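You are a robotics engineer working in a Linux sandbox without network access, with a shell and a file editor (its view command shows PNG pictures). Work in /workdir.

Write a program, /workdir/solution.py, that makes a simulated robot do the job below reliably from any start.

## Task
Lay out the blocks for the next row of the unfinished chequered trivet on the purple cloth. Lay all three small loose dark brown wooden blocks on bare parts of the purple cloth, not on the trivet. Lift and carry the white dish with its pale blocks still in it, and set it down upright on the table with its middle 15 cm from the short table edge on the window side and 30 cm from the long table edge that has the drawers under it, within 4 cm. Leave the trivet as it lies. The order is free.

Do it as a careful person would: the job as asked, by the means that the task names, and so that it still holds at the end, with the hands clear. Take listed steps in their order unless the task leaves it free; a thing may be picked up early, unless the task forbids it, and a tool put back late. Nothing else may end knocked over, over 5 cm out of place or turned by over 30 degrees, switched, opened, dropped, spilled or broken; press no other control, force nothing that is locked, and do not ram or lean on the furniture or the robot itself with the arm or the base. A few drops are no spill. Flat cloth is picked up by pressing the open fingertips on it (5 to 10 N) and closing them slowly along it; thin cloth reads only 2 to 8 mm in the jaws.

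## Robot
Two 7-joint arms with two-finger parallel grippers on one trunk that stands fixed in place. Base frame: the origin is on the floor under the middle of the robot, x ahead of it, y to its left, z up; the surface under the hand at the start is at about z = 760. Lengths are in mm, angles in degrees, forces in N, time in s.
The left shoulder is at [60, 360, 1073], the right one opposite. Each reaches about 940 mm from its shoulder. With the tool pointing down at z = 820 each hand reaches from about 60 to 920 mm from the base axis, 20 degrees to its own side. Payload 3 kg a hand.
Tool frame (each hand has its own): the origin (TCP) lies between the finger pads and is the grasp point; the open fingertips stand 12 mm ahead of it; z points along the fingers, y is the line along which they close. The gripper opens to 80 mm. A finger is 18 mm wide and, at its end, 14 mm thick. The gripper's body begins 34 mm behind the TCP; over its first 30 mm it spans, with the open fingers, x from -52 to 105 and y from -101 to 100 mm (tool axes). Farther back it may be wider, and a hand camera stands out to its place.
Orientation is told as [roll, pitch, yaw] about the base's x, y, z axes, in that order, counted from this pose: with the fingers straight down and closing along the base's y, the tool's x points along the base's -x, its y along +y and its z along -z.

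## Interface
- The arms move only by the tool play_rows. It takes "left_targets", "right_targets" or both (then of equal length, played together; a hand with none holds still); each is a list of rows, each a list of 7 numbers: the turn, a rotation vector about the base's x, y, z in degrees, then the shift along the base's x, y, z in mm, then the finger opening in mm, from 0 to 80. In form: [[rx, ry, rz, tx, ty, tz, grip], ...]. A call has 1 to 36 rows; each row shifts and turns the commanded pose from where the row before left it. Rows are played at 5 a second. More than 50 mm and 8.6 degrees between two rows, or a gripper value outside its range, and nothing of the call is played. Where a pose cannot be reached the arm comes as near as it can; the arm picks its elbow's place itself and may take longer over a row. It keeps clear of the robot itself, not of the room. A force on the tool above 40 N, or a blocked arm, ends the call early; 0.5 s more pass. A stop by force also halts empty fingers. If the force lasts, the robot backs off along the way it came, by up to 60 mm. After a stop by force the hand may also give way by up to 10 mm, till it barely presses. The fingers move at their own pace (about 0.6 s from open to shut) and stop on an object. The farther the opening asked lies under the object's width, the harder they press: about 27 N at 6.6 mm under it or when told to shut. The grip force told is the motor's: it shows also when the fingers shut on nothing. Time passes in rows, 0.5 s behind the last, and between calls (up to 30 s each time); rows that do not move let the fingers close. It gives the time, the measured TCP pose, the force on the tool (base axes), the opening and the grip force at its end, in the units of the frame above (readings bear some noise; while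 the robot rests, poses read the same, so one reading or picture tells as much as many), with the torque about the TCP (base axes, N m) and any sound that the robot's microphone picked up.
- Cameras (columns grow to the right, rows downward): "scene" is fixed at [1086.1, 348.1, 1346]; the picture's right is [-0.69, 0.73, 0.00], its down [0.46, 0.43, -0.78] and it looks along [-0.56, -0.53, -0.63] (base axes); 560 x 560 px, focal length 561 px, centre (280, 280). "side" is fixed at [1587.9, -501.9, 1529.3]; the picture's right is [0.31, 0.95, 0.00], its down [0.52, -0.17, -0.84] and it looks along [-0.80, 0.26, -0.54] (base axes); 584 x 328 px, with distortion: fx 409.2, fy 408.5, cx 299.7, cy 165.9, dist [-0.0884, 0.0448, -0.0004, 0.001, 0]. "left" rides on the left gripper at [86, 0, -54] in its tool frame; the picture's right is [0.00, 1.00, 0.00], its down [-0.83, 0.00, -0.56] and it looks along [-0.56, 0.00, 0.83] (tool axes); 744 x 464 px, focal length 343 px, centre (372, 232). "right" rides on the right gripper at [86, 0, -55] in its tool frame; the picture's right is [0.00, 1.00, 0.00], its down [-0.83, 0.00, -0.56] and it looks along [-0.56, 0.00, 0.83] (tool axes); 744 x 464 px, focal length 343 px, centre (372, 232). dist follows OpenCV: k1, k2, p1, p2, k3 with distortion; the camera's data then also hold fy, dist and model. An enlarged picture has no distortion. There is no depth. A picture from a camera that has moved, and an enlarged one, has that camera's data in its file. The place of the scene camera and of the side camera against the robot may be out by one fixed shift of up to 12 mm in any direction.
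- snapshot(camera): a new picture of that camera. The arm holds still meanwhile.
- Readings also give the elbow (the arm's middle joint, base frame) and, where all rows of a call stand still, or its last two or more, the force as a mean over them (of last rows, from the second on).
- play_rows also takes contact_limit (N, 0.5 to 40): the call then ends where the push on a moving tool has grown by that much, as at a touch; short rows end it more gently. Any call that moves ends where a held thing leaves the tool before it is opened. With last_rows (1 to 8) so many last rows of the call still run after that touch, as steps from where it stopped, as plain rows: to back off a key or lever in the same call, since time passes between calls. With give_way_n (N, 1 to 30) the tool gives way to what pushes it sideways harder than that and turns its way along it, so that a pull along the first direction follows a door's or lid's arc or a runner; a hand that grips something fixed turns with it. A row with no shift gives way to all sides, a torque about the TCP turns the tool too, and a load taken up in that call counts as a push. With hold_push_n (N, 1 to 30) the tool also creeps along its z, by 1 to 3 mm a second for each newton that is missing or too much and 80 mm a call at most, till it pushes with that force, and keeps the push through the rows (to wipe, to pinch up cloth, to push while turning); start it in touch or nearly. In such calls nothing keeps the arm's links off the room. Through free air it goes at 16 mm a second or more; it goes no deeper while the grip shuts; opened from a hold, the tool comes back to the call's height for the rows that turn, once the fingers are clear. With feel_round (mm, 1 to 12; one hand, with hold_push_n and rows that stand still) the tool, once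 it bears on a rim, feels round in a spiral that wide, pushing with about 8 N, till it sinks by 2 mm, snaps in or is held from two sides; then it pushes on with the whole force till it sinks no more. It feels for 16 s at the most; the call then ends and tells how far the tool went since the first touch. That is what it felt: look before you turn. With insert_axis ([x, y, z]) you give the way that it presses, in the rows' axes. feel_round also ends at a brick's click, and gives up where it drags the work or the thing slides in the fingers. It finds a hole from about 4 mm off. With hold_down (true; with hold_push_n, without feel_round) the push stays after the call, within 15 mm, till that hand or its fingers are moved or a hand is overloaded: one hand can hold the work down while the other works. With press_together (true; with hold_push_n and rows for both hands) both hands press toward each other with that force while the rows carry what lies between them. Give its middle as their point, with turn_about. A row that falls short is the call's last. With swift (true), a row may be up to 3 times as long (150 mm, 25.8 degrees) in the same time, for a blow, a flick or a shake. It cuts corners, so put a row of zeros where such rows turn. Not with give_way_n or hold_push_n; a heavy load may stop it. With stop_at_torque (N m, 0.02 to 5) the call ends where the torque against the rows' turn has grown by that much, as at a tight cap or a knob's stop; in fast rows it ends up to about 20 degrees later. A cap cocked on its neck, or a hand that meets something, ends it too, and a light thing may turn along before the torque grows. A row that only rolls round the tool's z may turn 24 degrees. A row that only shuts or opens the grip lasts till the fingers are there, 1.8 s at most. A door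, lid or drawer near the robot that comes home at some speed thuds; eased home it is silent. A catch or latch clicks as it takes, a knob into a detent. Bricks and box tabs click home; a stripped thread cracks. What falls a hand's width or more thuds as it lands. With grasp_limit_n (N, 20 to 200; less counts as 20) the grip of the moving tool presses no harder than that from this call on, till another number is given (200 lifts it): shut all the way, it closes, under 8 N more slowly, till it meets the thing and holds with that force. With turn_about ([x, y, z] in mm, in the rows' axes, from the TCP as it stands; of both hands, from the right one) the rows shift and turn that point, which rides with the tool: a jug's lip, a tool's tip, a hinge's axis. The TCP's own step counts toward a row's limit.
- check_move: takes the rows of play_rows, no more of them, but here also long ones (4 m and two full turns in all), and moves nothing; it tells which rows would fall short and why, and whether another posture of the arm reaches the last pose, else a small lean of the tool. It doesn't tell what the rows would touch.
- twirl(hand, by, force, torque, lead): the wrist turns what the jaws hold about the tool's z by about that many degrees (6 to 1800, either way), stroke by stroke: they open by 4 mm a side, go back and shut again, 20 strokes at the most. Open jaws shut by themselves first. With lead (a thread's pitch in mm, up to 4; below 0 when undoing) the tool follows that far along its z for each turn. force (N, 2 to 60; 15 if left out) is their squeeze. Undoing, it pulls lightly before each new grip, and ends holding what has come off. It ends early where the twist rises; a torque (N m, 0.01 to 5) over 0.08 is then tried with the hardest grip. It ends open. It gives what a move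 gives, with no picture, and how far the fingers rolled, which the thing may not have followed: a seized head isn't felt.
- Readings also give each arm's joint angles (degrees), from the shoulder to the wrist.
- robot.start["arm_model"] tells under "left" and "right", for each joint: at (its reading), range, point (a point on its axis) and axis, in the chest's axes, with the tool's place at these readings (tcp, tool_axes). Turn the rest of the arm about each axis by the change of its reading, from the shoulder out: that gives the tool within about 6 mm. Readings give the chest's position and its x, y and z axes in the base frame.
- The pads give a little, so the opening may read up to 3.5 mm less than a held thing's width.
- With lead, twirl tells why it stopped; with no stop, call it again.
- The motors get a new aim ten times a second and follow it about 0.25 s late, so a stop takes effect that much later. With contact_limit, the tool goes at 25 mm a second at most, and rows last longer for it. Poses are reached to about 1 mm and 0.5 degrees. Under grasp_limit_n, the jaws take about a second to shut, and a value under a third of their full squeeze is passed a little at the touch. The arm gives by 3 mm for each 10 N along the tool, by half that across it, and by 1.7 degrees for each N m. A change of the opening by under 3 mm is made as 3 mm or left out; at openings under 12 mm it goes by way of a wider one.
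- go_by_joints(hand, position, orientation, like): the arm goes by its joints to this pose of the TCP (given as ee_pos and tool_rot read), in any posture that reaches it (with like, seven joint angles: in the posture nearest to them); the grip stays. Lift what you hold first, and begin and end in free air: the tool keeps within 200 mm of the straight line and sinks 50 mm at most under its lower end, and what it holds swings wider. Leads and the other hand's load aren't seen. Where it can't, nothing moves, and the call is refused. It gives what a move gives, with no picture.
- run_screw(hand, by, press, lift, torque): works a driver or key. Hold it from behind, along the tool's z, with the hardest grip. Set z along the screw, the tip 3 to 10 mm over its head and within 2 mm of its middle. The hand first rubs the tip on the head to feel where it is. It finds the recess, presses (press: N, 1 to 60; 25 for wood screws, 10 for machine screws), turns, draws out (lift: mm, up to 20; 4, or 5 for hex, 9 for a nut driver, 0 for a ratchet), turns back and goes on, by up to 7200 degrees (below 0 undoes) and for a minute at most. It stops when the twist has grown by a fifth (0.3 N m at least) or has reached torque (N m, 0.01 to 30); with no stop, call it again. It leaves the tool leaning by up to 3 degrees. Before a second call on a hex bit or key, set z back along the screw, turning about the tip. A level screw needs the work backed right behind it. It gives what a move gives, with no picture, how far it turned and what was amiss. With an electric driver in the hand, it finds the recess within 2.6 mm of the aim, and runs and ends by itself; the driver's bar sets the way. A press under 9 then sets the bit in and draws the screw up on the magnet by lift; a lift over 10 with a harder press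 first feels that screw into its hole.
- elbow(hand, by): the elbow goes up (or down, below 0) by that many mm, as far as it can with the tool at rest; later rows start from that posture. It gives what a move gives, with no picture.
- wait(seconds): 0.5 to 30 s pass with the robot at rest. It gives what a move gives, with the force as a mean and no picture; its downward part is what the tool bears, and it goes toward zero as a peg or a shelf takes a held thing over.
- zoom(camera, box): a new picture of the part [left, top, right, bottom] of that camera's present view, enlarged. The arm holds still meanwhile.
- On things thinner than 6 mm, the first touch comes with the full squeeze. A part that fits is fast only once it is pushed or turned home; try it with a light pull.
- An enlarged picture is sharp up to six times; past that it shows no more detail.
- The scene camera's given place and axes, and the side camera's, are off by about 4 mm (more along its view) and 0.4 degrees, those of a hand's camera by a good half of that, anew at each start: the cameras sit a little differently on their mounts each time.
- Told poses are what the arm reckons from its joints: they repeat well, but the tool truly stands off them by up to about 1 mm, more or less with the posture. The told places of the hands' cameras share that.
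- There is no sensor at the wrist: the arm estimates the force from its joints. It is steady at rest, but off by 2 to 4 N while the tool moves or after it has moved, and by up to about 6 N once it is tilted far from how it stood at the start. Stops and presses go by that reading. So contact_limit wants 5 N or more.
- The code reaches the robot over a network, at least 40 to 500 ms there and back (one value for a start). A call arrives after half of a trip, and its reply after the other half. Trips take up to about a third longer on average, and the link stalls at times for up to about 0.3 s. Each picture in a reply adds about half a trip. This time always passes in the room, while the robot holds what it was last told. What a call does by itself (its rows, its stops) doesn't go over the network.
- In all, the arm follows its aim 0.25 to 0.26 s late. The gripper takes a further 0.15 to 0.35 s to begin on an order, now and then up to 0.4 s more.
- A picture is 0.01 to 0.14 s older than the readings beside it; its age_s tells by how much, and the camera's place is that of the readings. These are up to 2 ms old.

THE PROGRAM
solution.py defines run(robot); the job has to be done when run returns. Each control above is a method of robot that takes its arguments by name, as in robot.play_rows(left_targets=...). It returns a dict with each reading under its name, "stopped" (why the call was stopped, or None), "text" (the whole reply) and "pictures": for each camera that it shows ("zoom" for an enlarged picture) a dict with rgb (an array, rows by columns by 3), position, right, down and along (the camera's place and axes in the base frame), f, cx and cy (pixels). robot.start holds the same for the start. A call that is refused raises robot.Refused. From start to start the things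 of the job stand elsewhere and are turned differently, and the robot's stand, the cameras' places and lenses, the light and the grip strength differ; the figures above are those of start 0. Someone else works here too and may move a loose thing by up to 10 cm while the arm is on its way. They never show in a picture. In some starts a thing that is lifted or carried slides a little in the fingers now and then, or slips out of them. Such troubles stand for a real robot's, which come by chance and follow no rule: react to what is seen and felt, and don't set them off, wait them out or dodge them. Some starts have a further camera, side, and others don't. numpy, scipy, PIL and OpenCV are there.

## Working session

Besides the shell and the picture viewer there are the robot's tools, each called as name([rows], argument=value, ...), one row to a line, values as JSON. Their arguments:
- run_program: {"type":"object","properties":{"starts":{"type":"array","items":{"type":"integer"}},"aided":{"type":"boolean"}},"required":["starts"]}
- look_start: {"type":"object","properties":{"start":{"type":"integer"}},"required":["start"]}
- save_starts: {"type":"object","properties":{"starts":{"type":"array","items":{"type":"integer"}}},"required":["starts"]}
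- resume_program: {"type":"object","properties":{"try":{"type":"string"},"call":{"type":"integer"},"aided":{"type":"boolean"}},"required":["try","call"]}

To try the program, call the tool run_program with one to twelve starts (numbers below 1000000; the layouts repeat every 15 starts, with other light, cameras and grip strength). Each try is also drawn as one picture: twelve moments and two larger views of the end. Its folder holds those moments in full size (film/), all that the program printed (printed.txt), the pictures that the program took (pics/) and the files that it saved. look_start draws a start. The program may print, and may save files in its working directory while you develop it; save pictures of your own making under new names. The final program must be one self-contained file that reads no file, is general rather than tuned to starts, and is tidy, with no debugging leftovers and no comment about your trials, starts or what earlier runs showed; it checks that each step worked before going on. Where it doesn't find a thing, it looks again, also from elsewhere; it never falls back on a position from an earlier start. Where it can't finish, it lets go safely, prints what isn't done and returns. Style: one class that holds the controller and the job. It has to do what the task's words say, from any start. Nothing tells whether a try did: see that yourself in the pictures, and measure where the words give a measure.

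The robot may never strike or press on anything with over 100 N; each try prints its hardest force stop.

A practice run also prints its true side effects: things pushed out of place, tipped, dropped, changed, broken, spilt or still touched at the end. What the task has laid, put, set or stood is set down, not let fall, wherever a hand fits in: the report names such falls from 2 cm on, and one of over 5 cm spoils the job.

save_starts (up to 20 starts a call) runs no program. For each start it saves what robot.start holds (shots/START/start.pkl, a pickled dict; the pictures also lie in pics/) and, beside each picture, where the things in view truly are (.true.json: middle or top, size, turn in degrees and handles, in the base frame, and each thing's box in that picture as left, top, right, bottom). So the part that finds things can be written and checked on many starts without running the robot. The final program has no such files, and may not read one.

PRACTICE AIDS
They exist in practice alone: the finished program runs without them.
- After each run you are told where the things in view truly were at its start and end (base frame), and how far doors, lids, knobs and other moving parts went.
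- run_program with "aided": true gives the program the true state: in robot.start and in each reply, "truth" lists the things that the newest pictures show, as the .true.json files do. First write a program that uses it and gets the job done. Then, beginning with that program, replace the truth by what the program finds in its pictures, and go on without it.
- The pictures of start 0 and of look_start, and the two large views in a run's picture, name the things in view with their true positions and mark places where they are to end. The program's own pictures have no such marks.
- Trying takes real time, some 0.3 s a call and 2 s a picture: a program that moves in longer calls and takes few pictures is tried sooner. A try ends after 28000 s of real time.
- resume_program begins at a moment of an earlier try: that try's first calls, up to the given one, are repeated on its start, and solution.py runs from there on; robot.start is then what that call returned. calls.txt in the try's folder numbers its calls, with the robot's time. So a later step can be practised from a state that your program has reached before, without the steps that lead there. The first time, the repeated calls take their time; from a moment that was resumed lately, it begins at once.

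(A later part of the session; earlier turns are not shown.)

run_program(starts=[1,2,3,4,5,6,7,8], aided=true)

```text
start 1: the program ran to its end; ended at 46 s after 34 calls; force stops 0; side effects: none; picture: runs/007_start1/film.png
truly, at the start (base frame, mm): dark wooden block middle [706.0, -15.0, 764.0], turned 137.0 degrees; microfibre cloth middle [850.0, -45.0, 761.0], its own corners [[910.0, 65.0, 762.0], [727.0, -11.0, 762.0], [789.0, -157.0, 762.0], [974.0, -76.0, 762.0]], 100% lying open; dark wooden block middle [804.0, 111.0, 764.0], turned -174.0 degrees; dark wooden block middle [626.0, -63.0, 764.0], turned -52.0 degrees; white dish middle [750.0, -420.0, 772.0], turned 180.0 degrees; bamboo mat top [1300.0, -211.0, 760.0], turned 180.0 degrees; line spool middle [686.0, -269.0, 771.0], turned 180.0 degrees; spool line middle [745.0, -283.0, 764.0]; pale wooden block middle [716.0, -397.0, 768.0], turned -33.0 degrees; threading needle middle [690.0, -143.0, 761.0], turned -80.0 degrees; pale wooden block middle [747.0, -394.0, 776.0], turned 7.0 degrees; pale wooden block middle [740.0, -397.0, 768.0], turned -69.0 degrees; pale wooden block middle [741.0, -418.0, 776.0], turned 32.0 degrees; pale wooden block middle [753.0, -388.0, 768.0], turned -68.0 degrees; pale wooden block middle [736.0, -426.0, 768.0], turned -69.0 degrees; pale wooden block middle [751.0, -423.0, 768.0], turned -66.0 degrees
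truly, at the end (base frame, mm): dark wooden block middle [706.0, -15.0, 764.0], turned 137.0 degrees; microfibre cloth middle [850.0, -45.0, 761.0], its own corners [[910.0, 65.0, 762.0], [727.0, -11.0, 762.0], [789.0, -157.0, 762.0], [974.0, -76.0, 762.0]], 100% lying open; dark wooden block middle [804.0, 111.0, 764.0], turned -174.0 degrees; dark wooden block middle [626.0, -63.0, 764.0], turned -52.0 degrees; white dish middle [750.0, -420.0, 772.0], turned 180.0 degrees; bamboo mat top [1300.0, -211.0, 760.0], turned 180.0 degrees; working line middle [732.0, -68.0, 762.0]; outer strung block middle [779.0, -52.0, 766.0], turned -48.0 degrees; threading needle middle [690.0, -143.0, 761.0], turned -80.0 degrees; block pair middle [787.0, -17.0, 767.0], turned to -0.1 degrees (shut 0.0, open 16.0); inner strung block middle [801.0, -39.0, 766.0], turned -62.0 degrees; block pair middle [811.0, -62.0, 766.0], turned to -0.1 degrees (shut 0.0, open 16.0); block pair middle [810.0, -5.0, 767.0], turned to -0.1 degrees (shut 0.0, open 16.0); block pair middle [822.0, -27.0, 766.0], turned to -0.1 degrees (shut 0.0, open 16.0); block pair middle [823.0, -85.0, 766.0], turned to -0.1 degrees (shut 0.0, open 16.0); block pair middle [834.0, -50.0, 766.0], turned to -0.1 degrees (shut 0.0, open 16.0)
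truly, parts that move: block pair turns from 0 (shut) to 16 (open) degrees: -0.1 at the start, -0.1 to -0.1 on the way, -0.1 at the end; block pair turns from 0 (shut) to 16 (open) degrees: -0.1 at the start, -0.1 to -0.1 on the way, -0.1 at the end; block pair turns from 0 (shut) to 16 (open) degrees: -1.5 at the start, -1.5 to -1.5 on the way, -1.5 at the end; block pair turns from 0 (shut) to 16 (open) degrees: -0.1 at the start, -0.1 to -0.1 on the way, -0.1 at the end; block pair turns from 0 (shut) to 16 (open) degrees: 0 at the start, 0 to 0 on the way, 0 at the end; block pair turns from 0 (shut) to 16 (open) degrees: -0.8 at the start, -0.8 to -0.8 on the way, -0.8 at the end; block pair turns from 0 (shut) to 16 (open) degrees: 0.1 at the start, 0.1 to 0.1 on the way, 0.1 at the end; block pair turns from 0 (shut) to 16 (open) degrees: 0 at the start, 0 to 0 on the way, 0 at the end
right aim [ 500 -450 1000] at [499.7, -450.1, 999.9] [0.1, -0.2, 0.0] F [-0.7, 2.3, 0.9] M [0.03, -0.15, 0.27] w 80.0 0.0 []
left aim [668.9 300.  975.6] at [667.7, 299.4, 976.8] [0.1, 23.9, 0.0] F [-1.7, 0.8, 1.7] M [0.15, -0.2, -0.11] w 80.0 0.1 []
left aim [688.9  60.  975.6] at [688.7, 60.3, 974.7] [0.0, 24.0, 0.1] F [-1.6, 1.8, 2.1] M [-0.08, -0.16, -0.14] w 80.0 0.0 []
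left aim [777.  140.  976.8] at [777.5, 140.3, 975.9] [0.0, -0.1, -0.1] F [-1.1, -0.6, 2.2] M [0.05, -0.15, 0.08] w 80.0 0.1 []
left aim [806.3 110.2 860.3] at [806.4, 109.4, 861.1] [0.0, -5.9, -18.5] F [-0.8, -0.8, 1.1] M [0.1, -0.15, 0.11] w 80.0 0.1 []
left aim [ 500  450 1000] at [500.9, 451.1, 999.3] [0.0, -0.1, -0.1] F [-2.2, -0.5, 0.3] M [0.03, -0.23, 0.0] w 80.0 0.1 []
right aim [ 766.1 -420.   979.5] at [767.0, -420.5, 979.3] [0.0, 18.2, -0.2] F [0.9, 3.5, -0.4] M [-0.14, -0.04, 0.56] w 80.0 0.0 []
right aim [ 688.9 -130.   975.6] at [688.4, -130.4, 976.2] [-0.3, 23.8, 0.0] F [1.1, 1.5, 0.7] M [-0.1, -0.1, 0.31] w 80.0 0.0 []
right aim [ 757.  -100.   976.8] at [756.3, -99.7, 976.7] [0.3, 0.5, 0.2] F [-2.5, 1.1, -2.1] M [0.08, -0.49, 0.24] w 80.0 0.0 []
right aim [783.9 -73.3 877.5] at [784.7, -73.8, 878.1] [0.0, -0.2, 22.8] F [-0.4, 1.6, -0.1] M [-0.02, -0.19, 0.35] w 80.0 0.1 []
right aim [726.5  -4.1 857.6] at [726.4, -3.4, 856.6] [-0.3, 5.9, 28.1] F [-1.1, 2.3, 0.6] M [-0.04, -0.09, 0.41] w 80.0 0.0 []
right aim [672.2 -38.7 845.6] at [672.4, -38.8, 847.0] [0.2, 23.6, 27.8] F [0.7, 1.8, 0.3] M [0.21, 0.01, 0.4] w 80.0 0.1 []
[672.1, -39.6, 850.5] [0.3, 24.0, 27.8]
[672.2, -39.4, 845.8] [0.3, 24.0, 27.8]
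[672.0, -39.5, 850.6] [0.3, 24.0, 27.8]
[672.3, -39.4, 845.7] [0.3, 24.0, 27.8]
[672.1, -39.5, 851.3] [0.3, 24.0, 27.8]
[672.0, -39.5, 845.9] [0.3, 24.0, 27.8]
[671.9, -39.6, 850.6] [0.3, 24.0, 27.8]
[672.3, -39.5, 845.9] [0.3, 24.0, 27.8]
[672.2, -39.5, 850.9] [0.3, 24.0, 27.8]
[672.1, -39.6, 846.0] [0.3, 24.0, 27.8]
[672.2, -39.6, 851.4] [0.3, 24.0, 27.8]
[672.2, -39.6, 845.4] [0.3, 24.0, 27.8]

start 2: the program ran to its end; ended at 46 s after 34 calls; force stops 0; side effects: none; picture: runs/007_start2/film.png
truly, at the start (base frame, mm): dark wooden block middle [878.0, 135.0, 764.0], turned 90.0 degrees; microfibre cloth middle [850.0, 5.0, 761.0], its own corners [[910.0, 115.0, 762.0], [727.0, 39.0, 762.0], [789.0, -107.0, 762.0], [974.0, -26.0, 762.0]], 100% lying open; dark wooden block middle [631.0, 133.0, 764.0], turned 42.0 degrees; dark wooden block middle [679.0, 126.0, 764.0], turned 19.0 degrees; white dish middle [750.0, -370.0, 772.0], turned 180.0 degrees; bamboo mat top [1300.0, -160.0, 760.0], turned -180.0 degrees; line spool middle [686.0, -218.0, 771.0], turned 180.0 degrees; block pair middle [787.0, 33.0, 767.0], turned to -0.1 degrees (shut 0.0, open 16.0); working line middle [732.0, -17.0, 762.0]; block pair middle [810.0, 46.0, 767.0], turned to -0.1 degrees (shut 0.0, open 16.0); outer strung block middle [779.0, -2.0, 766.0], turned -48.0 degrees; block pair middle [832.0, 58.0, 767.0], turned to -1.5 degrees (shut 0.0, open 16.0); inner strung block middle [801.0, 12.0, 766.0], turned -62.0 degrees; threading needle middle [690.0, -92.0, 761.0], turned -80.0 degrees; block pair middle [822.0, 23.0, 766.0], turned to -0.1 degrees (shut 0.0, open 16.0); block pair middle [855.0, 70.0, 767.0], turned to 0.0 degrees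 (shut 0.0, open 16.0)
truly, at the end (base frame, mm): dark wooden block middle [878.0, 135.0, 764.0], turned 90.0 degrees; microfibre cloth middle [850.0, 5.0, 761.0], its own corners [[910.0, 115.0, 762.0], [727.0, 39.0, 762.0], [789.0, -107.0, 762.0], [974.0, -26.0, 762.0]], 100% lying open; dark wooden block middle [631.0, 133.0, 764.0], turned 42.0 degrees; dark wooden block middle [679.0, 126.0, 764.0], turned 19.0 degrees; white dish middle [750.0, -370.0, 772.0], turned 180.0 degrees; bamboo mat top [1300.0, -160.0, 760.0], turned -180.0 degrees; outer strung block middle [779.0, -2.0, 766.0], turned -48.0 degrees; block pair middle [811.0, -12.0, 766.0], turned to -0.1 degrees (shut 0.0, open 16.0); inner strung block middle [801.0, 12.0, 766.0], turned -62.0 degrees; block pair middle [823.0, -35.0, 766.0], turned to -0.1 degrees (shut 0.0, open 16.0); working line middle [732.0, -17.0, 762.0]; block pair middle [787.0, 33.0, 767.0], turned to -0.1 degrees (shut 0.0, open 16.0); block pair middle [834.0, 0.0, 766.0], turned to -0.1 degrees (shut 0.0, open 16.0); block pair middle [836.0, -58.0, 767.0], turned to -0.1 degrees (shut 0.0, open 16.0); block pair middle [822.0, 23.0, 766.0], turned to -0.1 degrees (shut 0.0, open 16.0); block pair middle [846.0, -23.0, 766.0], turned to -0.1 degrees (shut 0.0, open 16.0)
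truly, parts that move: block pair turns from 0 (shut) to 16 (open) degrees: -0.1 at the start, -0.1 to -0.1 on the way, -0.1 at the end; block pair turns from 0 (shut) to 16 (open) degrees: -0.1 at the start, -0.1 to -0.1 on the way, -0.1 at the end; block pair turns from 0 (shut) to 16 (open) degrees: -1.5 at the start, -1.5 to -1.5 on the way, -1.5 at the end; block pair turns from 0 (shut) to 16 (open) degrees: -0.1 at the start, -0.1 to -0.1 on the way, -0.1 at the end; block pair turns from 0 (shut) to 16 (open) degrees: 0 at the start, 0 to 0 on the way, 0 at the end; block pair turns from 0 (shut) to 16 (open) degrees: -0.1 at the start, -0.1 to -0.1 on the way, -0.1 at the end; block pair turns from 0 (shut) to 16 (open) degrees: -0.1 at the start, -0.1 to -0.1 on the way, -0.1 at the end; block pair turns from 0 (shut) to 16 (open) degrees: 0.1 at the start, 0.1 to 0.1 on the way, 0.1 at the end
right aim [ 500 -450 1000] at [500.1, -449.9, 999.7] [0.0, 0.0, 0.0] F [-0.8, 2.6, 1.1] M [-0.39, -0.03, 0.09] w 80.0 0.1 []
left aim [668.9 300.  975.6] at [668.8, 299.9, 976.4] [-0.3, 24.0, -0.3] F [-1.4, 1.3, 1.6] M [-0.19, -0.11, 0.14] w 80.0 0.0 []
left aim [688.9  60.  975.6] at [689.0, 59.6, 975.0] [0.3, 23.8, 0.4] F [-1.7, 0.9, 1.1] M [-0.26, -0.11, 0.03] w 80.0 0.1 []
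left aim [777.  140.  976.8] at [776.9, 140.1, 977.1] [-0.1, 0.3, -0.3] F [-0.8, 0.6, 0.8] M [-0.07, 0.08, 0.06] w 80.0 0.1 []
left aim [870.2 137.1 860. ] at [869.7, 137.0, 860.0] [0.2, -12.2, -15.4] F [0.0, 0.2, 2.6] M [-0.01, 0.1, 0.13] w 80.0 0.0 []
left aim [679.5 113.7 845.6] at [680.4, 113.8, 845.4] [0.3, 23.9, -21.4] F [-1.0, -0.1, -0.2] M [0.03, 0.05, 0.04] w 80.0 0.1 []
left aim [719.2 110.8 850.6] at [718.3, 110.7, 850.8] [-0.1, 18.4, -20.7] F [-1.1, 1.2, 1.1] M [-0.25, 0.0, -0.07] w 80.0 0.1 []
left aim [ 500  450 1000] at [501.6, 449.5, 1000.2] [0.1, -0.3, -0.2] F [-2.2, -0.2, 2.4] M [0.01, -0.15, 0.02] w 80.0 0.1 []
right aim [ 766.1 -420.   979.5] at [765.7, -420.7, 981.0] [-0.1, 17.9, -0.1] F [-1.2, 0.7, 1.5] M [-0.09, -0.15, -0.05] w 80.0 0.0 []
right aim [ 688.9 -130.   975.6] at [689.4, -131.4, 974.0] [0.1, 24.1, 0.3] F [-0.3, 2.0, 1.5] M [-0.18, -0.08, 0.01] w 80.0 0.1 []
right aim [ 757.  -100.   976.8] at [756.9, -98.6, 976.5] [0.1, 0.0, -0.2] F [-1.2, 2.1, 0.8] M [-0.39, -0.26, 0.09] w 80.0 0.0 []
right aim [772.6 -28.1 877.3] at [772.8, -27.7, 878.1] [-0.1, -6.2, 23.1] F [0.2, -0.2, 0.5] M [0.0, -0.11, 0.06] w 80.0 0.0 []
[772.2, -28.0, 882.3] [-0.1, -6.2, 23.0]
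[772.2, -28.0, 876.9] [-0.1, -6.2, 23.0]
[772.2, -28.0, 882.4] [-0.1, -6.2, 23.0]
[772.5, -27.9, 877.5] [-0.1, -6.2, 23.0]
[772.1, -28.0, 882.2] [-0.1, -6.2, 23.0]
[772.3, -27.9, 877.9] [-0.1, -6.2, 23.0]
[772.4, -28.1, 882.4] [-0.1, -6.2, 23.0]
[772.6, -28.1, 877.6] [-0.1, -6.2, 23.0]
[772.5, -28.2, 882.2] [-0.1, -6.2, 23.0]
[772.7, -28.0, 876.6] [-0.1, -6.2, 23.0]
[772.8, -28.2, 881.8] [-0.1, -6.2, 23.0]
[772.7, -28.2, 877.7] [-0.1, -6.2, 23.0]

start 3: the program ran to its end; ended at 33 s after 34 calls; force stops 0; side effects: none; picture: runs/007_start3/film.png
truly, at the start (base frame, mm): dark wooden block middle [701.0, 210.0, 764.0], turned 25.0 degrees; microfibre cloth middle [850.0, 5.0, 761.0], its own corners [[910.0, 115.0, 762.0], [727.0, 39.0, 762.0], [789.0, -107.0, 762.0], [974.0, -26.0, 762.0]], 100% lying open; dark wooden block middle [680.0, 70.0, 764.0], turned -48.0 degrees; dark wooden block middle [811.0, 131.0, 764.0], turned -29.0 degrees; white dish middle [750.0, -370.0, 772.0], turned 180.0 degrees; line spool middle [686.0, -218.0, 771.0], turned 180.0 degrees; threading needle middle [690.0, -92.0, 761.0], turned -80.0 degrees; spool line middle [745.0, -233.0, 764.0]; working line middle [732.0, -17.0, 762.0]; pale wooden block middle [717.0, -347.0, 768.0], turned -32.0 degrees; pale wooden block middle [748.0, -344.0, 776.0], turned 8.0 degrees; pale wooden block middle [740.0, -347.0, 768.0], turned -69.0 degrees; pale wooden block middle [753.0, -337.0, 768.0], turned -68.0 degrees; pale wooden block middle [741.0, -367.0, 776.0], turned 32.0 degrees; outer strung block middle [779.0, -2.0, 766.0], turned -48.0 degrees; pale wooden block middle [736.0, -375.0, 768.0], turned -69.0 degrees
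truly, at the end (base frame, mm): dark wooden block middle [701.0, 210.0, 764.0], turned 25.0 degrees; microfibre cloth middle [850.0, 5.0, 761.0], its own corners [[910.0, 115.0, 762.0], [727.0, 39.0, 762.0], [789.0, -107.0, 762.0], [974.0, -26.0, 762.0]], 100% lying open; dark wooden block middle [680.0, 70.0, 764.0], turned -48.0 degrees; dark wooden block middle [811.0, 131.0, 764.0], turned -29.0 degrees; white dish middle [750.0, -370.0, 772.0], turned 180.0 degrees; block pair middle [787.0, 33.0, 767.0], turned to -0.1 degrees (shut 0.0, open 16.0); working line middle [732.0, -17.0, 762.0]; outer strung block middle [779.0, -2.0, 766.0], turned -48.0 degrees; block pair middle [810.0, 46.0, 767.0], turned to -0.1 degrees (shut 0.0, open 16.0); inner strung block middle [801.0, 12.0, 766.0], turned -62.0 degrees; block pair middle [822.0, 23.0, 766.0], turned to -0.1 degrees (shut 0.0, open 16.0); block pair middle [832.0, 58.0, 767.0], turned to -1.5 degrees (shut 0.0, open 16.0); block pair middle [811.0, -12.0, 766.0], turned to -0.1 degrees (shut 0.0, open 16.0); block pair middle [845.0, 35.0, 766.0], turned to -0.8 degrees (shut 0.0, open 16.0); block pair middle [834.0, 0.0, 766.0], turned to -0.1 degrees (shut 0.0, open 16.0); block pair middle [855.0, 70.0, 767.0], turned to 0.0 degrees (shut 0.0, open 16.0)
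truly, parts that move: block pair turns from 0 (shut) to 16 (open) degrees: -0.1 at the start, -0.1 to -0.1 on the way, -0.1 at the end; block pair turns from 0 (shut) to 16 (open) degrees: -0.1 at the start, -0.1 to -0.1 on the way, -0.1 at the end; block pair turns from 0 (shut) to 16 (open) degrees: -0.1 at the start, -0.1 to -0.1 on the way, -0.1 at the end; block pair turns from 0 (shut) to 16 (open) degrees: -0.1 at the start, -0.1 to -0.1 on the way, -0.1 at the end; block pair turns from 0 (shut) to 16 (open) degrees: -1.5 at the start, -1.5 to -1.5 on the way, -1.5 at the end; block pair turns from 0 (shut) to 16 (open) degrees: -0.1 at the start, -0.1 to -0.1 on the way, -0.1 at the end; block pair turns from 0 (shut) to 16 (open) degrees: -0.8 at the start, -0.8 to -0.8 on the way, -0.8 at the end; block pair turns from 0 (shut) to 16 (open) degrees: 0 at the start, 0 to 0 on the way, 0 at the end
right aim [ 500 -450 1000] at [500.0, -450.2, 999.6] [0.2, 0.0, 0.0] F [-0.4, 0.0, 1.0] M [0.03, -0.11, 0.12] w 80.1 0.0 []
left aim [668.9 300.  975.6] at [668.7, 300.5, 975.1] [-0.1, 24.3, -0.1] F [1.6, 0.0, 0.4] M [-0.15, 0.02, 0.08] w 80.1 0.1 []
left aim [688.9  60.  975.6] at [689.0, 60.0, 976.8] [0.1, 23.7, 0.1] F [1.4, 1.1, -0.3] M [-0.17, -0.04, 0.08] w 80.1 0.1 []
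left aim [777.  140.  976.8] at [777.1, 138.9, 976.8] [-0.1, 0.1, -0.1] F [0.7, -0.1, 0.2] M [-0.09, -0.09, 0.02] w 80.1 0.1 []
left aim [742.9 200.2 850.6] at [742.2, 201.1, 850.1] [0.1, 17.9, -13.1] F [1.8, 0.2, 0.9] M [-0.09, 0.02, 0.11] w 80.1 0.1 []
left aim [813.3 130.3 860.3] at [813.2, 129.9, 859.8] [-0.2, -5.9, -16.9] F [0.3, 0.6, 2.4] M [-0.04, -0.13, 0.05] w 80.1 0.1 []
left aim [ 500  450 1000] at [500.0, 449.9, 1000.9] [0.2, -0.4, 0.2] F [0.2, 0.4, -0.4] M [-0.13, -0.14, -0.08] w 80.1 0.0 []
right aim [ 766.1 -420.   979.5] at [766.2, -419.9, 979.5] [-0.1, 17.9, 0.0] F [-0.9, -1.0, 0.5] M [0.0, -0.15, -0.02] w 80.1 0.1 []
right aim [ 688.9 -130.   975.6] at [689.2, -131.1, 975.6] [0.0, 24.0, 0.1] F [0.7, -1.5, 0.8] M [0.12, 0.21, -0.18] w 80.1 0.1 []
right aim [ 757.  -100.   976.8] at [755.9, -98.6, 976.6] [0.2, 0.2, 0.1] F [0.0, -1.3, -0.6] M [0.05, -0.17, -0.02] w 80.1 0.1 []
right aim [772.6 -28.1 877.3] at [773.2, -29.1, 877.2] [0.0, -5.9, 22.7] F [-0.1, 0.0, -0.6] M [0.05, -0.14, 0.05] w 80.1 0.2 []
right aim [690.6  77.3 859.5] at [690.8, 77.1, 859.8] [0.0, -0.4, 35.1] F [0.7, -1.7, 0.1] M [0.11, 0.12, 0.19] w 80.1 0.0 []
[690.5, 77.6, 864.8] [0.2, -0.4, 35.1]
[690.5, 77.7, 859.7] [0.2, -0.4, 35.1]
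[690.2, 77.5, 864.3] [0.2, -0.4, 35.1]
[690.3, 77.4, 860.2] [0.2, -0.4, 35.1]
[690.2, 77.4, 865.0] [0.2, -0.4, 35.1]
[690.3, 77.6, 859.9] [0.2, -0.4, 35.1]
[690.2, 77.3, 865.0] [0.2, -0.4, 35.1]
[690.4, 77.5, 859.9] [0.2, -0.4, 35.1]
[690.0, 77.4, 864.8] [0.2, -0.4, 35.1]
[690.5, 77.4, 860.0] [0.2, -0.4, 35.1]
[690.3, 77.6, 864.9] [0.2, -0.4, 35.1]
[690.4, 77.6, 859.8] [0.2, -0.4, 35.1]

start 4: the program ran to its end; ended at 37 s after 34 calls; force stops 0; side effects: none; picture: runs/007_start4/film.png
truly, at the start (base frame, mm): dark wooden block middle [625.0, 8.0, 764.0], turned -7.0 degrees; microfibre cloth middle [850.0, 5.0, 761.0], its own corners [[910.0, 115.0, 762.0], [727.0, 39.0, 762.0], [789.0, -107.0, 762.0], [974.0, -26.0, 762.0]], 100% lying open; dark wooden block middle [628.0, 217.0, 764.0], turned -48.0 degrees; dark wooden block middle [611.0, -94.0, 764.0], turned 42.0 degrees; white dish middle [750.0, -370.0, 772.0], turned 180.0 degrees; line spool middle [686.0, -218.0, 771.0], turned 180.0 degrees; pale wooden block middle [717.0, -347.0, 768.0], turned -32.0 degrees; pale wooden block middle [748.0, -344.0, 776.0], turned 8.0 degrees; pale wooden block middle [741.0, -367.0, 776.0], turned 32.0 degrees; rubber stamp middle [615.0, -500.0, 797.0], turned -180.0 degrees; pale wooden block middle [740.0, -347.0, 768.0], turned -69.0 degrees; spool line middle [745.0, -233.0, 764.0]; pale wooden block middle [736.0, -375.0, 768.0], turned -69.0 degrees; pale wooden block middle [753.0, -337.0, 768.0], turned -68.0 degrees; pale wooden block middle [751.0, -372.0, 768.0], turned -66.0 degrees; pale wooden block middle [761.0, -376.0, 776.0], turned 15.0 degrees
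truly, at the end (base frame, mm): dark wooden block middle [625.0, 8.0, 764.0], turned -7.0 degrees; microfibre cloth middle [850.0, 5.0, 761.0], its own corners [[910.0, 115.0, 762.0], [727.0, 39.0, 762.0], [789.0, -107.0, 762.0], [974.0, -26.0, 762.0]], 100% lying open; dark wooden block middle [628.0, 217.0, 764.0], turned -48.0 degrees; dark wooden block middle [611.0, -94.0, 764.0], turned 42.0 degrees; white dish middle [750.0, -370.0, 772.0], turned 180.0 degrees; threading needle middle [690.0, -92.0, 761.0], turned -80.0 degrees; working line middle [732.0, -17.0, 762.0]; outer strung block middle [779.0, -2.0, 766.0], turned -48.0 degrees; line spool middle [686.0, -218.0, 771.0], turned 180.0 degrees; block pair middle [811.0, -12.0, 766.0], turned to -0.1 degrees (shut 0.0, open 16.0); block pair middle [787.0, 33.0, 767.0], turned to -0.1 degrees (shut 0.0, open 16.0); inner strung block middle [801.0, 12.0, 766.0], turned -62.0 degrees; block pair middle [823.0, -35.0, 766.0], turned to -0.1 degrees (shut 0.0, open 16.0); block pair middle [836.0, -58.0, 767.0], turned to -0.1 degrees (shut 0.0, open 16.0); line tail middle [836.0, -87.0, 764.0]; spool line middle [745.0, -233.0, 764.0]
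truly, parts that move: block pair turns from 0 (shut) to 16 (open) degrees: -0.1 at the start, -0.1 to -0.1 on the way, -0.1 at the end; block pair turns from 0 (shut) to 16 (open) degrees: -0.1 at the start, -0.1 to -0.1 on the way, -0.1 at the end; block pair turns from 0 (shut) to 16 (open) degrees: -0.1 at the start, -0.1 to -0.1 on the way, -0.1 at the end; block pair turns from 0 (shut) to 16 (open) degrees: -1.5 at the start, -1.5 to -1.5 on the way, -1.5 at the end; block pair turns from 0 (shut) to 16 (open) degrees: -0.1 at the start, -0.1 to -0.1 on the way, -0.1 at the end; block pair turns from 0 (shut) to 16 (open) degrees: -0.1 at the start, -0.1 to -0.1 on the way, -0.1 at the end; block pair turns from 0 (shut) to 16 (open) degrees: -0.8 at the start, -0.8 to -0.8 on the way, -0.8 at the end; block pair turns from 0 (shut) to 16 (open) degrees: 0 at the start, 0 to 0 on the way, 0 at the end
right aim [ 500 -450 1000] at [500.2, -450.1, 1000.7] [0.1, -0.1, 0.2] F [0.4, 1.8, 0.8] M [-0.11, 0.08, -0.17] w 80.1 0.1 []
left aim [668.9 300.  975.6] at [668.7, 299.6, 975.3] [0.0, 24.0, 0.0] F [1.3, -1.8, 0.9] M [0.2, 0.16, -0.14] w 80.1 0.1 []
left aim [688.9  60.  975.6] at [688.8, 61.3, 975.6] [0.2, 23.9, 0.2] F [0.2, -1.7, 0.9] M [0.17, -0.07, -0.08] w 80.1 0.0 []
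left aim [777.  140.  976.8] at [777.0, 139.5, 976.8] [-0.2, 0.5, -0.2] F [0.3, -1.7, -1.3] M [0.13, -0.16, -0.16] w 80.1 0.0 []
left aim [678.6 204.3 845.6] at [677.9, 204.6, 845.0] [0.0, 23.6, -14.4] F [0.6, -1.5, -0.5] M [0.14, -0.03, -0.05] w 80.1 0.2 []
left aim [ 500  450 1000] at [499.6, 449.9, 1000.8] [-0.4, -0.2, 0.4] F [2.8, -1.5, -0.2] M [0.12, 0.08, -0.04] w 80.1 0.0 []
right aim [ 766.1 -420.   979.5] at [765.8, -419.4, 979.2] [-0.2, 17.8, -0.3] F [1.2, -1.0, -0.4] M [0.21, 0.01, 0.09] w 80.1 0.0 []
right aim [ 688.9 -130.   975.6] at [689.5, -130.0, 975.0] [-0.1, 24.0, -0.1] F [-0.1, -0.6, 0.7] M [0.01, -0.01, -0.04] w 80.1 0.1 []
right aim [ 757.  -100.   976.8] at [756.4, -100.1, 977.1] [0.1, 0.5, -0.1] F [-1.6, 0.2, 1.0] M [0.04, -0.26, 0.01] w 80.1 0.0 []
right aim [772.6 -28.1 877.3] at [773.1, -27.9, 877.5] [0.3, -6.4, 23.2] F [0.7, 1.9, 0.3] M [0.0, 0.01, 0.0] w 80.1 0.0 []
right aim [661.   31.5 850.6] at [661.4, 31.0, 851.3] [-0.3, 17.9, 32.9] F [-0.3, 0.0, 2.1] M [0.04, -0.17, 0.03] w 80.1 0.0 []
right aim [658.  -71.3 845.6] at [657.6, -70.7, 845.4] [0.2, 24.2, 26.0] F [-1.9, -0.5, 1.2] M [0.24, -0.27, -0.01] w 80.1 0.0 []
[657.8, -71.3, 850.3] [0.1, 24.3, 25.9]
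[657.7, -71.3, 844.9] [0.1, 24.3, 25.9]
[657.8, -71.0, 850.0] [0.1, 24.3, 25.9]
[657.8, -71.1, 844.9] [0.1, 24.3, 25.9]
[658.0, -70.9, 849.7] [0.1, 24.3, 25.9]
[658.1, -71.0, 845.3] [0.1, 24.3, 25.9]
[657.9, -71.1, 850.5] [0.1, 24.3, 25.9]
[657.9, -70.8, 844.7] [0.1, 24.3, 25.9]
[657.9, -70.9, 850.3] [0.1, 24.3, 25.9]
[657.8, -70.9, 844.6] [0.1, 24.3, 25.9]
[657.9, -71.1, 850.2] [0.1, 24.3, 25.9]
[657.9, -70.9, 844.8] [0.1, 24.3, 25.9]

start 5: the program ran to its end; ended at 38 s after 34 calls; force stops 0; side effects: none; picture: runs/007_start5/film.png
truly, at the start (base frame, mm): dark wooden block middle [898.0, 95.0, 764.0], turned -10.0 degrees; microfibre cloth middle [850.0, -95.0, 761.0], its own corners [[910.0, 15.0, 762.0], [727.0, -61.0, 762.0], [789.0, -207.0, 762.0], [974.0, -126.0, 762.0]], 100% lying open; dark wooden block middle [668.0, -36.0, 764.0], turned 53.0 degrees; dark wooden block middle [668.0, 39.0, 764.0], turned -152.0 degrees; white dish middle [750.0, -470.0, 772.0], turned 180.0 degrees; bamboo mat top [1300.0, -261.0, 760.0], turned 180.0 degrees; line spool middle [686.0, -319.0, 771.0], turned 180.0 degrees; threading needle middle [690.0, -193.0, 761.0], turned -80.0 degrees; working line middle [732.0, -118.0, 762.0]; spool line middle [745.0, -333.0, 764.0]; outer strung block middle [778.0, -102.0, 766.0], turned -48.0 degrees; pale wooden block middle [716.0, -447.0, 768.0], turned -33.0 degrees; pale wooden block middle [747.0, -444.0, 776.0], turned 7.0 degrees; block pair middle [811.0, -112.0, 766.0], turned to -0.1 degrees (shut 0.0, open 16.0); block pair middle [787.0, -67.0, 767.0], turned to -0.1 degrees (shut 0.0, open 16.0); pale wooden block middle [740.0, -447.0, 768.0], turned -69.0 degrees
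truly, at the end (base frame, mm): dark wooden block middle [898.0, 95.0, 764.0], turned -10.0 degrees; microfibre cloth middle [850.0, -95.0, 761.0], its own corners [[910.0, 15.0, 762.0], [727.0, -61.0, 762.0], [789.0, -207.0, 762.0], [974.0, -126.0, 762.0]], 100% lying open; dark wooden block middle [668.0, -36.0, 764.0], turned 53.0 degrees; dark wooden block middle [668.0, 39.0, 764.0], turned -152.0 degrees; white dish middle [750.0, -470.0, 772.0], turned 180.0 degrees; block pair middle [787.0, -67.0, 767.0], turned to -0.1 degrees (shut 0.0, open 16.0); working line middle [732.0, -118.0, 762.0]; outer strung block middle [778.0, -102.0, 766.0], turned -48.0 degrees; block pair middle [810.0, -55.0, 767.0], turned to -0.1 degrees (shut 0.0, open 16.0); inner strung block middle [801.0, -89.0, 766.0], turned -62.0 degrees; block pair middle [832.0, -43.0, 767.0], turned to -1.5 degrees (shut 0.0, open 16.0); block pair middle [822.0, -77.0, 766.0], turned to -0.1 degrees (shut 0.0, open 16.0); block pair middle [811.0, -112.0, 766.0], turned to -0.1 degrees (shut 0.0, open 16.0); block pair middle [845.0, -65.0, 766.0], turned to -0.8 degrees (shut 0.0, open 16.0); block pair middle [855.0, -30.0, 767.0], turned to 0.0 degrees (shut 0.0, open 16.0); block pair middle [834.0, -100.0, 766.0], turned to -0.1 degrees (shut 0.0, open 16.0)
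truly, parts that move: block pair turns from 0 (shut) to 16 (open) degrees: -0.1 at the start, -0.1 to -0.1 on the way, -0.1 at the end; block pair turns from 0 (shut) to 16 (open) degrees: -0.1 at the start, -0.1 to -0.1 on the way, -0.1 at the end; block pair turns from 0 (shut) to 16 (open) degrees: -0.1 at the start, -0.1 to -0.1 on the way, -0.1 at the end; block pair turns from 0 (shut) to 16 (open) degrees: -1.5 at the start, -1.5 to -1.5 on the way, -1.5 at the end; block pair turns from 0 (shut) to 16 (open) degrees: 0 at the start, 0 to 0 on the way, 0 at the end; block pair turns from 0 (shut) to 16 (open) degrees: -0.1 at the start, -0.1 to -0.1 on the way, -0.1 at the end; block pair turns from 0 (shut) to 16 (open) degrees: -0.8 at the start, -0.8 to -0.8 on the way, -0.8 at the end; block pair turns from 0 (shut) to 16 (open) degrees: 0.1 at the start, 0.1 to 0.1 on the way, 0.1 at the end
right aim [ 500 -450 1000] at [499.9, -450.5, 999.6] [0.2, -0.1, 0.1] F [0.1, -0.4, 0.3] M [0.04, 0.27, -0.06] w 80.0 0.1 []
left aim [668.9 300.  975.6] at [667.7, 300.1, 976.4] [0.1, 24.0, 0.3] F [0.2, -0.1, -0.4] M [-0.17, 0.0, -0.04] w 80.0 0.1 []
left aim [688.9  60.  975.6] at [689.3, 60.2, 975.7] [0.1, 23.9, -0.2] F [1.6, -0.4, 0.3] M [-0.04, 0.11, -0.08] w 80.0 0.1 []
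left aim [777.  140.  976.8] at [776.9, 140.0, 978.0] [0.0, 0.2, -0.2] F [-0.9, 1.1, 0.3] M [-0.12, 0.03, 0.02] w 80.0 0.1 []
left aim [890.3  97.4 860. ] at [859.2, 108.9, 890.9] [-0.6, -8.8, -12.8] F [0.0, 1.3, 0.7] M [-0.27, -0.11, -0.01] w 80.0 0.0 []
left aim [697.4  23.5 854.6] at [697.2, 24.3, 854.1] [0.1, 11.9, -27.6] F [0.1, 0.7, 1.3] M [-0.22, -0.02, -0.01] w 80.0 0.1 []
left aim [ 500  450 1000] at [500.4, 449.3, 999.9] [-0.2, 0.0, 0.1] F [0.9, -0.6, -0.8] M [-0.11, -0.11, 0.11] w 80.0 0.1 []
right aim [ 766.1 -420.   979.5] at [765.5, -419.7, 981.0] [-0.2, 17.8, -0.2] F [2.4, 0.0, -1.6] M [-0.24, 0.39, -0.01] w 80.0 0.1 []
right aim [ 688.9 -130.   975.6] at [688.9, -131.9, 973.7] [-0.1, 24.2, 0.0] F [1.1, -0.5, -1.6] M [-0.08, 0.28, 0.13] w 80.0 0.0 []
right aim [ 757.  -100.   976.8] at [757.0, -99.3, 976.2] [0.3, -0.2, 0.0] F [0.6, 0.1, 0.3] M [-0.06, 0.1, -0.03] w 80.0 0.0 []
right aim [ 783.9 -123.3  877.5] at [784.1, -123.4, 878.0] [-0.1, 0.2, 23.3] F [1.9, 0.3, 0.7] M [-0.14, 0.13, 0.04] w 80.0 0.1 []
right aim [697.4 -20.4 854.6] at [696.8, -19.5, 854.9] [-0.2, 11.8, 27.8] F [0.4, -1.8, 1.1] M [0.21, 0.04, -0.02] w 80.0 0.1 []
[696.8, -20.1, 860.1] [-0.2, 11.8, 27.8]
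[697.3, -19.2, 855.8] [-0.2, 11.8, 27.8]
[697.2, -19.3, 860.6] [-0.2, 11.8, 27.8]
[697.2, -19.5, 855.2] [-0.2, 11.8, 27.8]
[697.2, -19.5, 860.2] [-0.2, 11.8, 27.8]
[697.1, -19.2, 855.9] [-0.2, 11.8, 27.8]
[697.0, -19.6, 860.7] [-0.2, 11.8, 27.8]
[696.8, -19.5, 855.3] [-0.2, 11.8, 27.8]
[696.7, -19.6, 860.5] [-0.2, 11.8, 27.8]
[696.7, -19.6, 855.4] [-0.2, 11.8, 27.8]
[696.9, -19.5, 860.7] [-0.2, 11.8, 27.8]
[696.7, -19.4, 855.6] [-0.2, 11.8, 27.8]

start 6: the program ran to its end; ended at 33 s after 34 calls; force stops 0; side effects: none; picture: runs/007_start6/film.png
truly, at the start (base frame, mm): dark wooden block middle [823.0, 126.0, 764.0], turned -122.0 degrees; microfibre cloth middle [850.0, -45.0, 761.0], its own corners [[910.0, 65.0, 762.0], [727.0, -11.0, 762.0], [789.0, -157.0, 762.0], [974.0, -76.0, 762.0]], 100% lying open; dark wooden block middle [883.0, 91.0, 764.0], turned 164.0 degrees; dark wooden block middle [705.0, 163.0, 764.0], turned -37.0 degrees; white dish middle [750.0, -420.0, 772.0], turned 180.0 degrees; bamboo mat top [1300.0, -211.0, 760.0], turned 180.0 degrees; line spool middle [686.0, -269.0, 771.0], turned 180.0 degrees; threading needle middle [690.0, -143.0, 761.0], turned -80.0 degrees; spool line middle [745.0, -283.0, 764.0]; pale wooden block middle [716.0, -397.0, 768.0], turned -33.0 degrees; working line middle [732.0, -68.0, 762.0]; pale wooden block middle [747.0, -394.0, 776.0], turned 7.0 degrees; pale wooden block middle [740.0, -397.0, 768.0], turned -69.0 degrees; pale wooden block middle [753.0, -388.0, 768.0], turned -68.0 degrees; pale wooden block middle [741.0, -418.0, 776.0], turned 32.0 degrees; pale wooden block middle [736.0, -426.0, 768.0], turned -69.0 degrees
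truly, at the end (base frame, mm): dark wooden block middle [823.0, 126.0, 764.0], turned -122.0 degrees; microfibre cloth middle [850.0, -45.0, 761.0], its own corners [[910.0, 65.0, 762.0], [727.0, -11.0, 762.0], [789.0, -157.0, 762.0], [974.0, -76.0, 762.0]], 100% lying open; dark wooden block middle [883.0, 91.0, 764.0], turned 164.0 degrees; dark wooden block middle [705.0, 163.0, 764.0], turned -37.0 degrees; white dish middle [750.0, -420.0, 772.0], turned 180.0 degrees; outer strung block middle [779.0, -52.0, 766.0], turned -48.0 degrees; block pair middle [811.0, -62.0, 766.0], turned to -0.1 degrees (shut 0.0, open 16.0); inner strung block middle [801.0, -39.0, 766.0], turned -62.0 degrees; block pair middle [823.0, -85.0, 766.0], turned to -0.1 degrees (shut 0.0, open 16.0); block pair middle [787.0, -17.0, 767.0], turned to -0.1 degrees (shut 0.0, open 16.0); block pair middle [834.0, -50.0, 766.0], turned to -0.1 degrees (shut 0.0, open 16.0); block pair middle [822.0, -27.0, 766.0], turned to -0.1 degrees (shut 0.0, open 16.0); working line middle [732.0, -68.0, 762.0]; block pair middle [836.0, -108.0, 767.0], turned to -0.1 degrees (shut 0.0, open 16.0); block pair middle [846.0, -73.0, 766.0], turned to -0.1 degrees (shut 0.0, open 16.0); block pair middle [810.0, -5.0, 767.0], turned to -0.1 degrees (shut 0.0, open 16.0)
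truly, parts that move: block pair turns from 0 (shut) to 16 (open) degrees: -0.1 at the start, -0.1 to -0.1 on the way, -0.1 at the end; block pair turns from 0 (shut) to 16 (open) degrees: -0.1 at the start, -0.1 to -0.1 on the way, -0.1 at the end; block pair turns from 0 (shut) to 16 (open) degrees: -1.5 at the start, -1.5 to -1.5 on the way, -1.5 at the end; block pair turns from 0 (shut) to 16 (open) degrees: -0.1 at the start, -0.1 to -0.1 on the way, -0.1 at the end; block pair turns from 0 (shut) to 16 (open) degrees: 0 at the start, 0 to 0 on the way, 0 at the end; block pair turns from 0 (shut) to 16 (open) degrees: -0.1 at the start, -0.1 to -0.1 on the way, -0.1 at the end; block pair turns from 0 (shut) to 16 (open) degrees: -0.8 at the start, -0.8 to -0.8 on the way, -0.8 at the end; block pair turns from 0 (shut) to 16 (open) degrees: 0.1 at the start, 0.1 to 0.1 on the way, 0.1 at the end
right aim [ 500 -450 1000] at [500.5, -450.9, 1000.5] [0.2, 0.1, 0.0] F [2.1, -0.9, -0.1] M [0.07, 0.15, 0.06] w 80.0 0.1 []
left aim [668.9 300.  975.6] at [668.7, 301.2, 974.8] [-0.2, 24.0, 0.0] F [1.9, 1.5, -0.9] M [-0.1, 0.42, 0.02] w 80.0 0.0 []
left aim [688.9  60.  975.6] at [688.0, 58.5, 975.7] [0.3, 24.1, 0.1] F [0.5, -0.5, -2.1] M [0.11, 0.27, -0.01] w 80.0 0.1 []
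left aim [777.  140.  976.8] at [777.7, 140.9, 977.9] [-0.1, -0.1, 0.0] F [0.9, 1.2, -0.2] M [-0.21, -0.07, 0.03] w 80.0 0.0 []
left aim [825.3 125.3 860.3] at [825.3, 124.8, 859.8] [0.3, -5.9, -17.0] F [2.3, 1.4, -1.5] M [-0.17, 0.21, 0.01] w 80.0 0.1 []
left aim [875.3  93.5 860. ] at [862.6, 100.7, 860.4] [-0.1, -10.6, -17.9] F [-0.2, 1.7, -0.5] M [-0.17, -0.05, 0.03] w 80.0 0.0 []
left aim [746.1 150.4 850.6] at [746.1, 150.5, 850.8] [0.1, 17.5, -16.9] F [0.6, 1.6, -1.3] M [-0.19, 0.18, 0.07] w 80.0 0.1 []
left aim [ 500  450 1000] at [499.8, 449.8, 999.2] [-0.4, 0.3, -0.1] F [1.0, 0.0, -0.6] M [0.06, 0.09, 0.12] w 80.0 0.1 []
right aim [ 766.1 -420.   979.5] at [765.0, -419.6, 979.2] [0.1, 17.9, -0.1] F [0.2, -1.9, 0.4] M [0.2, -0.16, -0.03] w 80.0 0.0 []
right aim [ 688.9 -130.   975.6] at [690.2, -130.7, 975.1] [-0.2, 23.6, -0.1] F [0.6, -1.2, 0.3] M [0.12, -0.3, 0.06] w 80.0 0.0 []
right aim [ 757.  -100.   976.8] at [756.8, -99.4, 976.4] [0.0, 0.5, 0.3] F [0.8, -1.2, -0.8] M [0.0, -0.14, 0.12] w 80.0 0.1 []
right aim [783.9 -73.3 877.5] at [784.1, -73.8, 878.8] [-0.1, -0.1, 22.8] F [0.8, -1.0, 0.2] M [0.15, 0.02, -0.01] w 80.0 0.1 []
[783.7, -73.9, 883.2] [0.0, -0.1, 22.6]
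[784.1, -73.8, 877.9] [0.0, -0.1, 22.6]
[784.0, -73.9, 882.7] [0.0, -0.1, 22.6]
[783.9, -74.0, 878.1] [0.0, -0.1, 22.6]
[784.2, -73.9, 882.5] [0.0, -0.1, 22.6]
[783.9, -73.8, 878.2] [0.0, -0.1, 22.6]
[783.9, -73.7, 882.6] [0.0, -0.1, 22.6]
[783.9, -73.8, 878.6] [0.0, -0.1, 22.6]
[783.9, -73.9, 882.8] [0.0, -0.1, 22.6]
[783.9, -73.9, 878.3] [0.0, -0.1, 22.6]
[783.9, -74.0, 882.6] [0.0, -0.1, 22.6]
[783.9, -73.9, 878.0] [0.0, -0.1, 22.6]

start 7: the program ran to its end; ended at 37 s after 34 calls; force stops 0; side effects: none; picture: runs/007_start7/film.png
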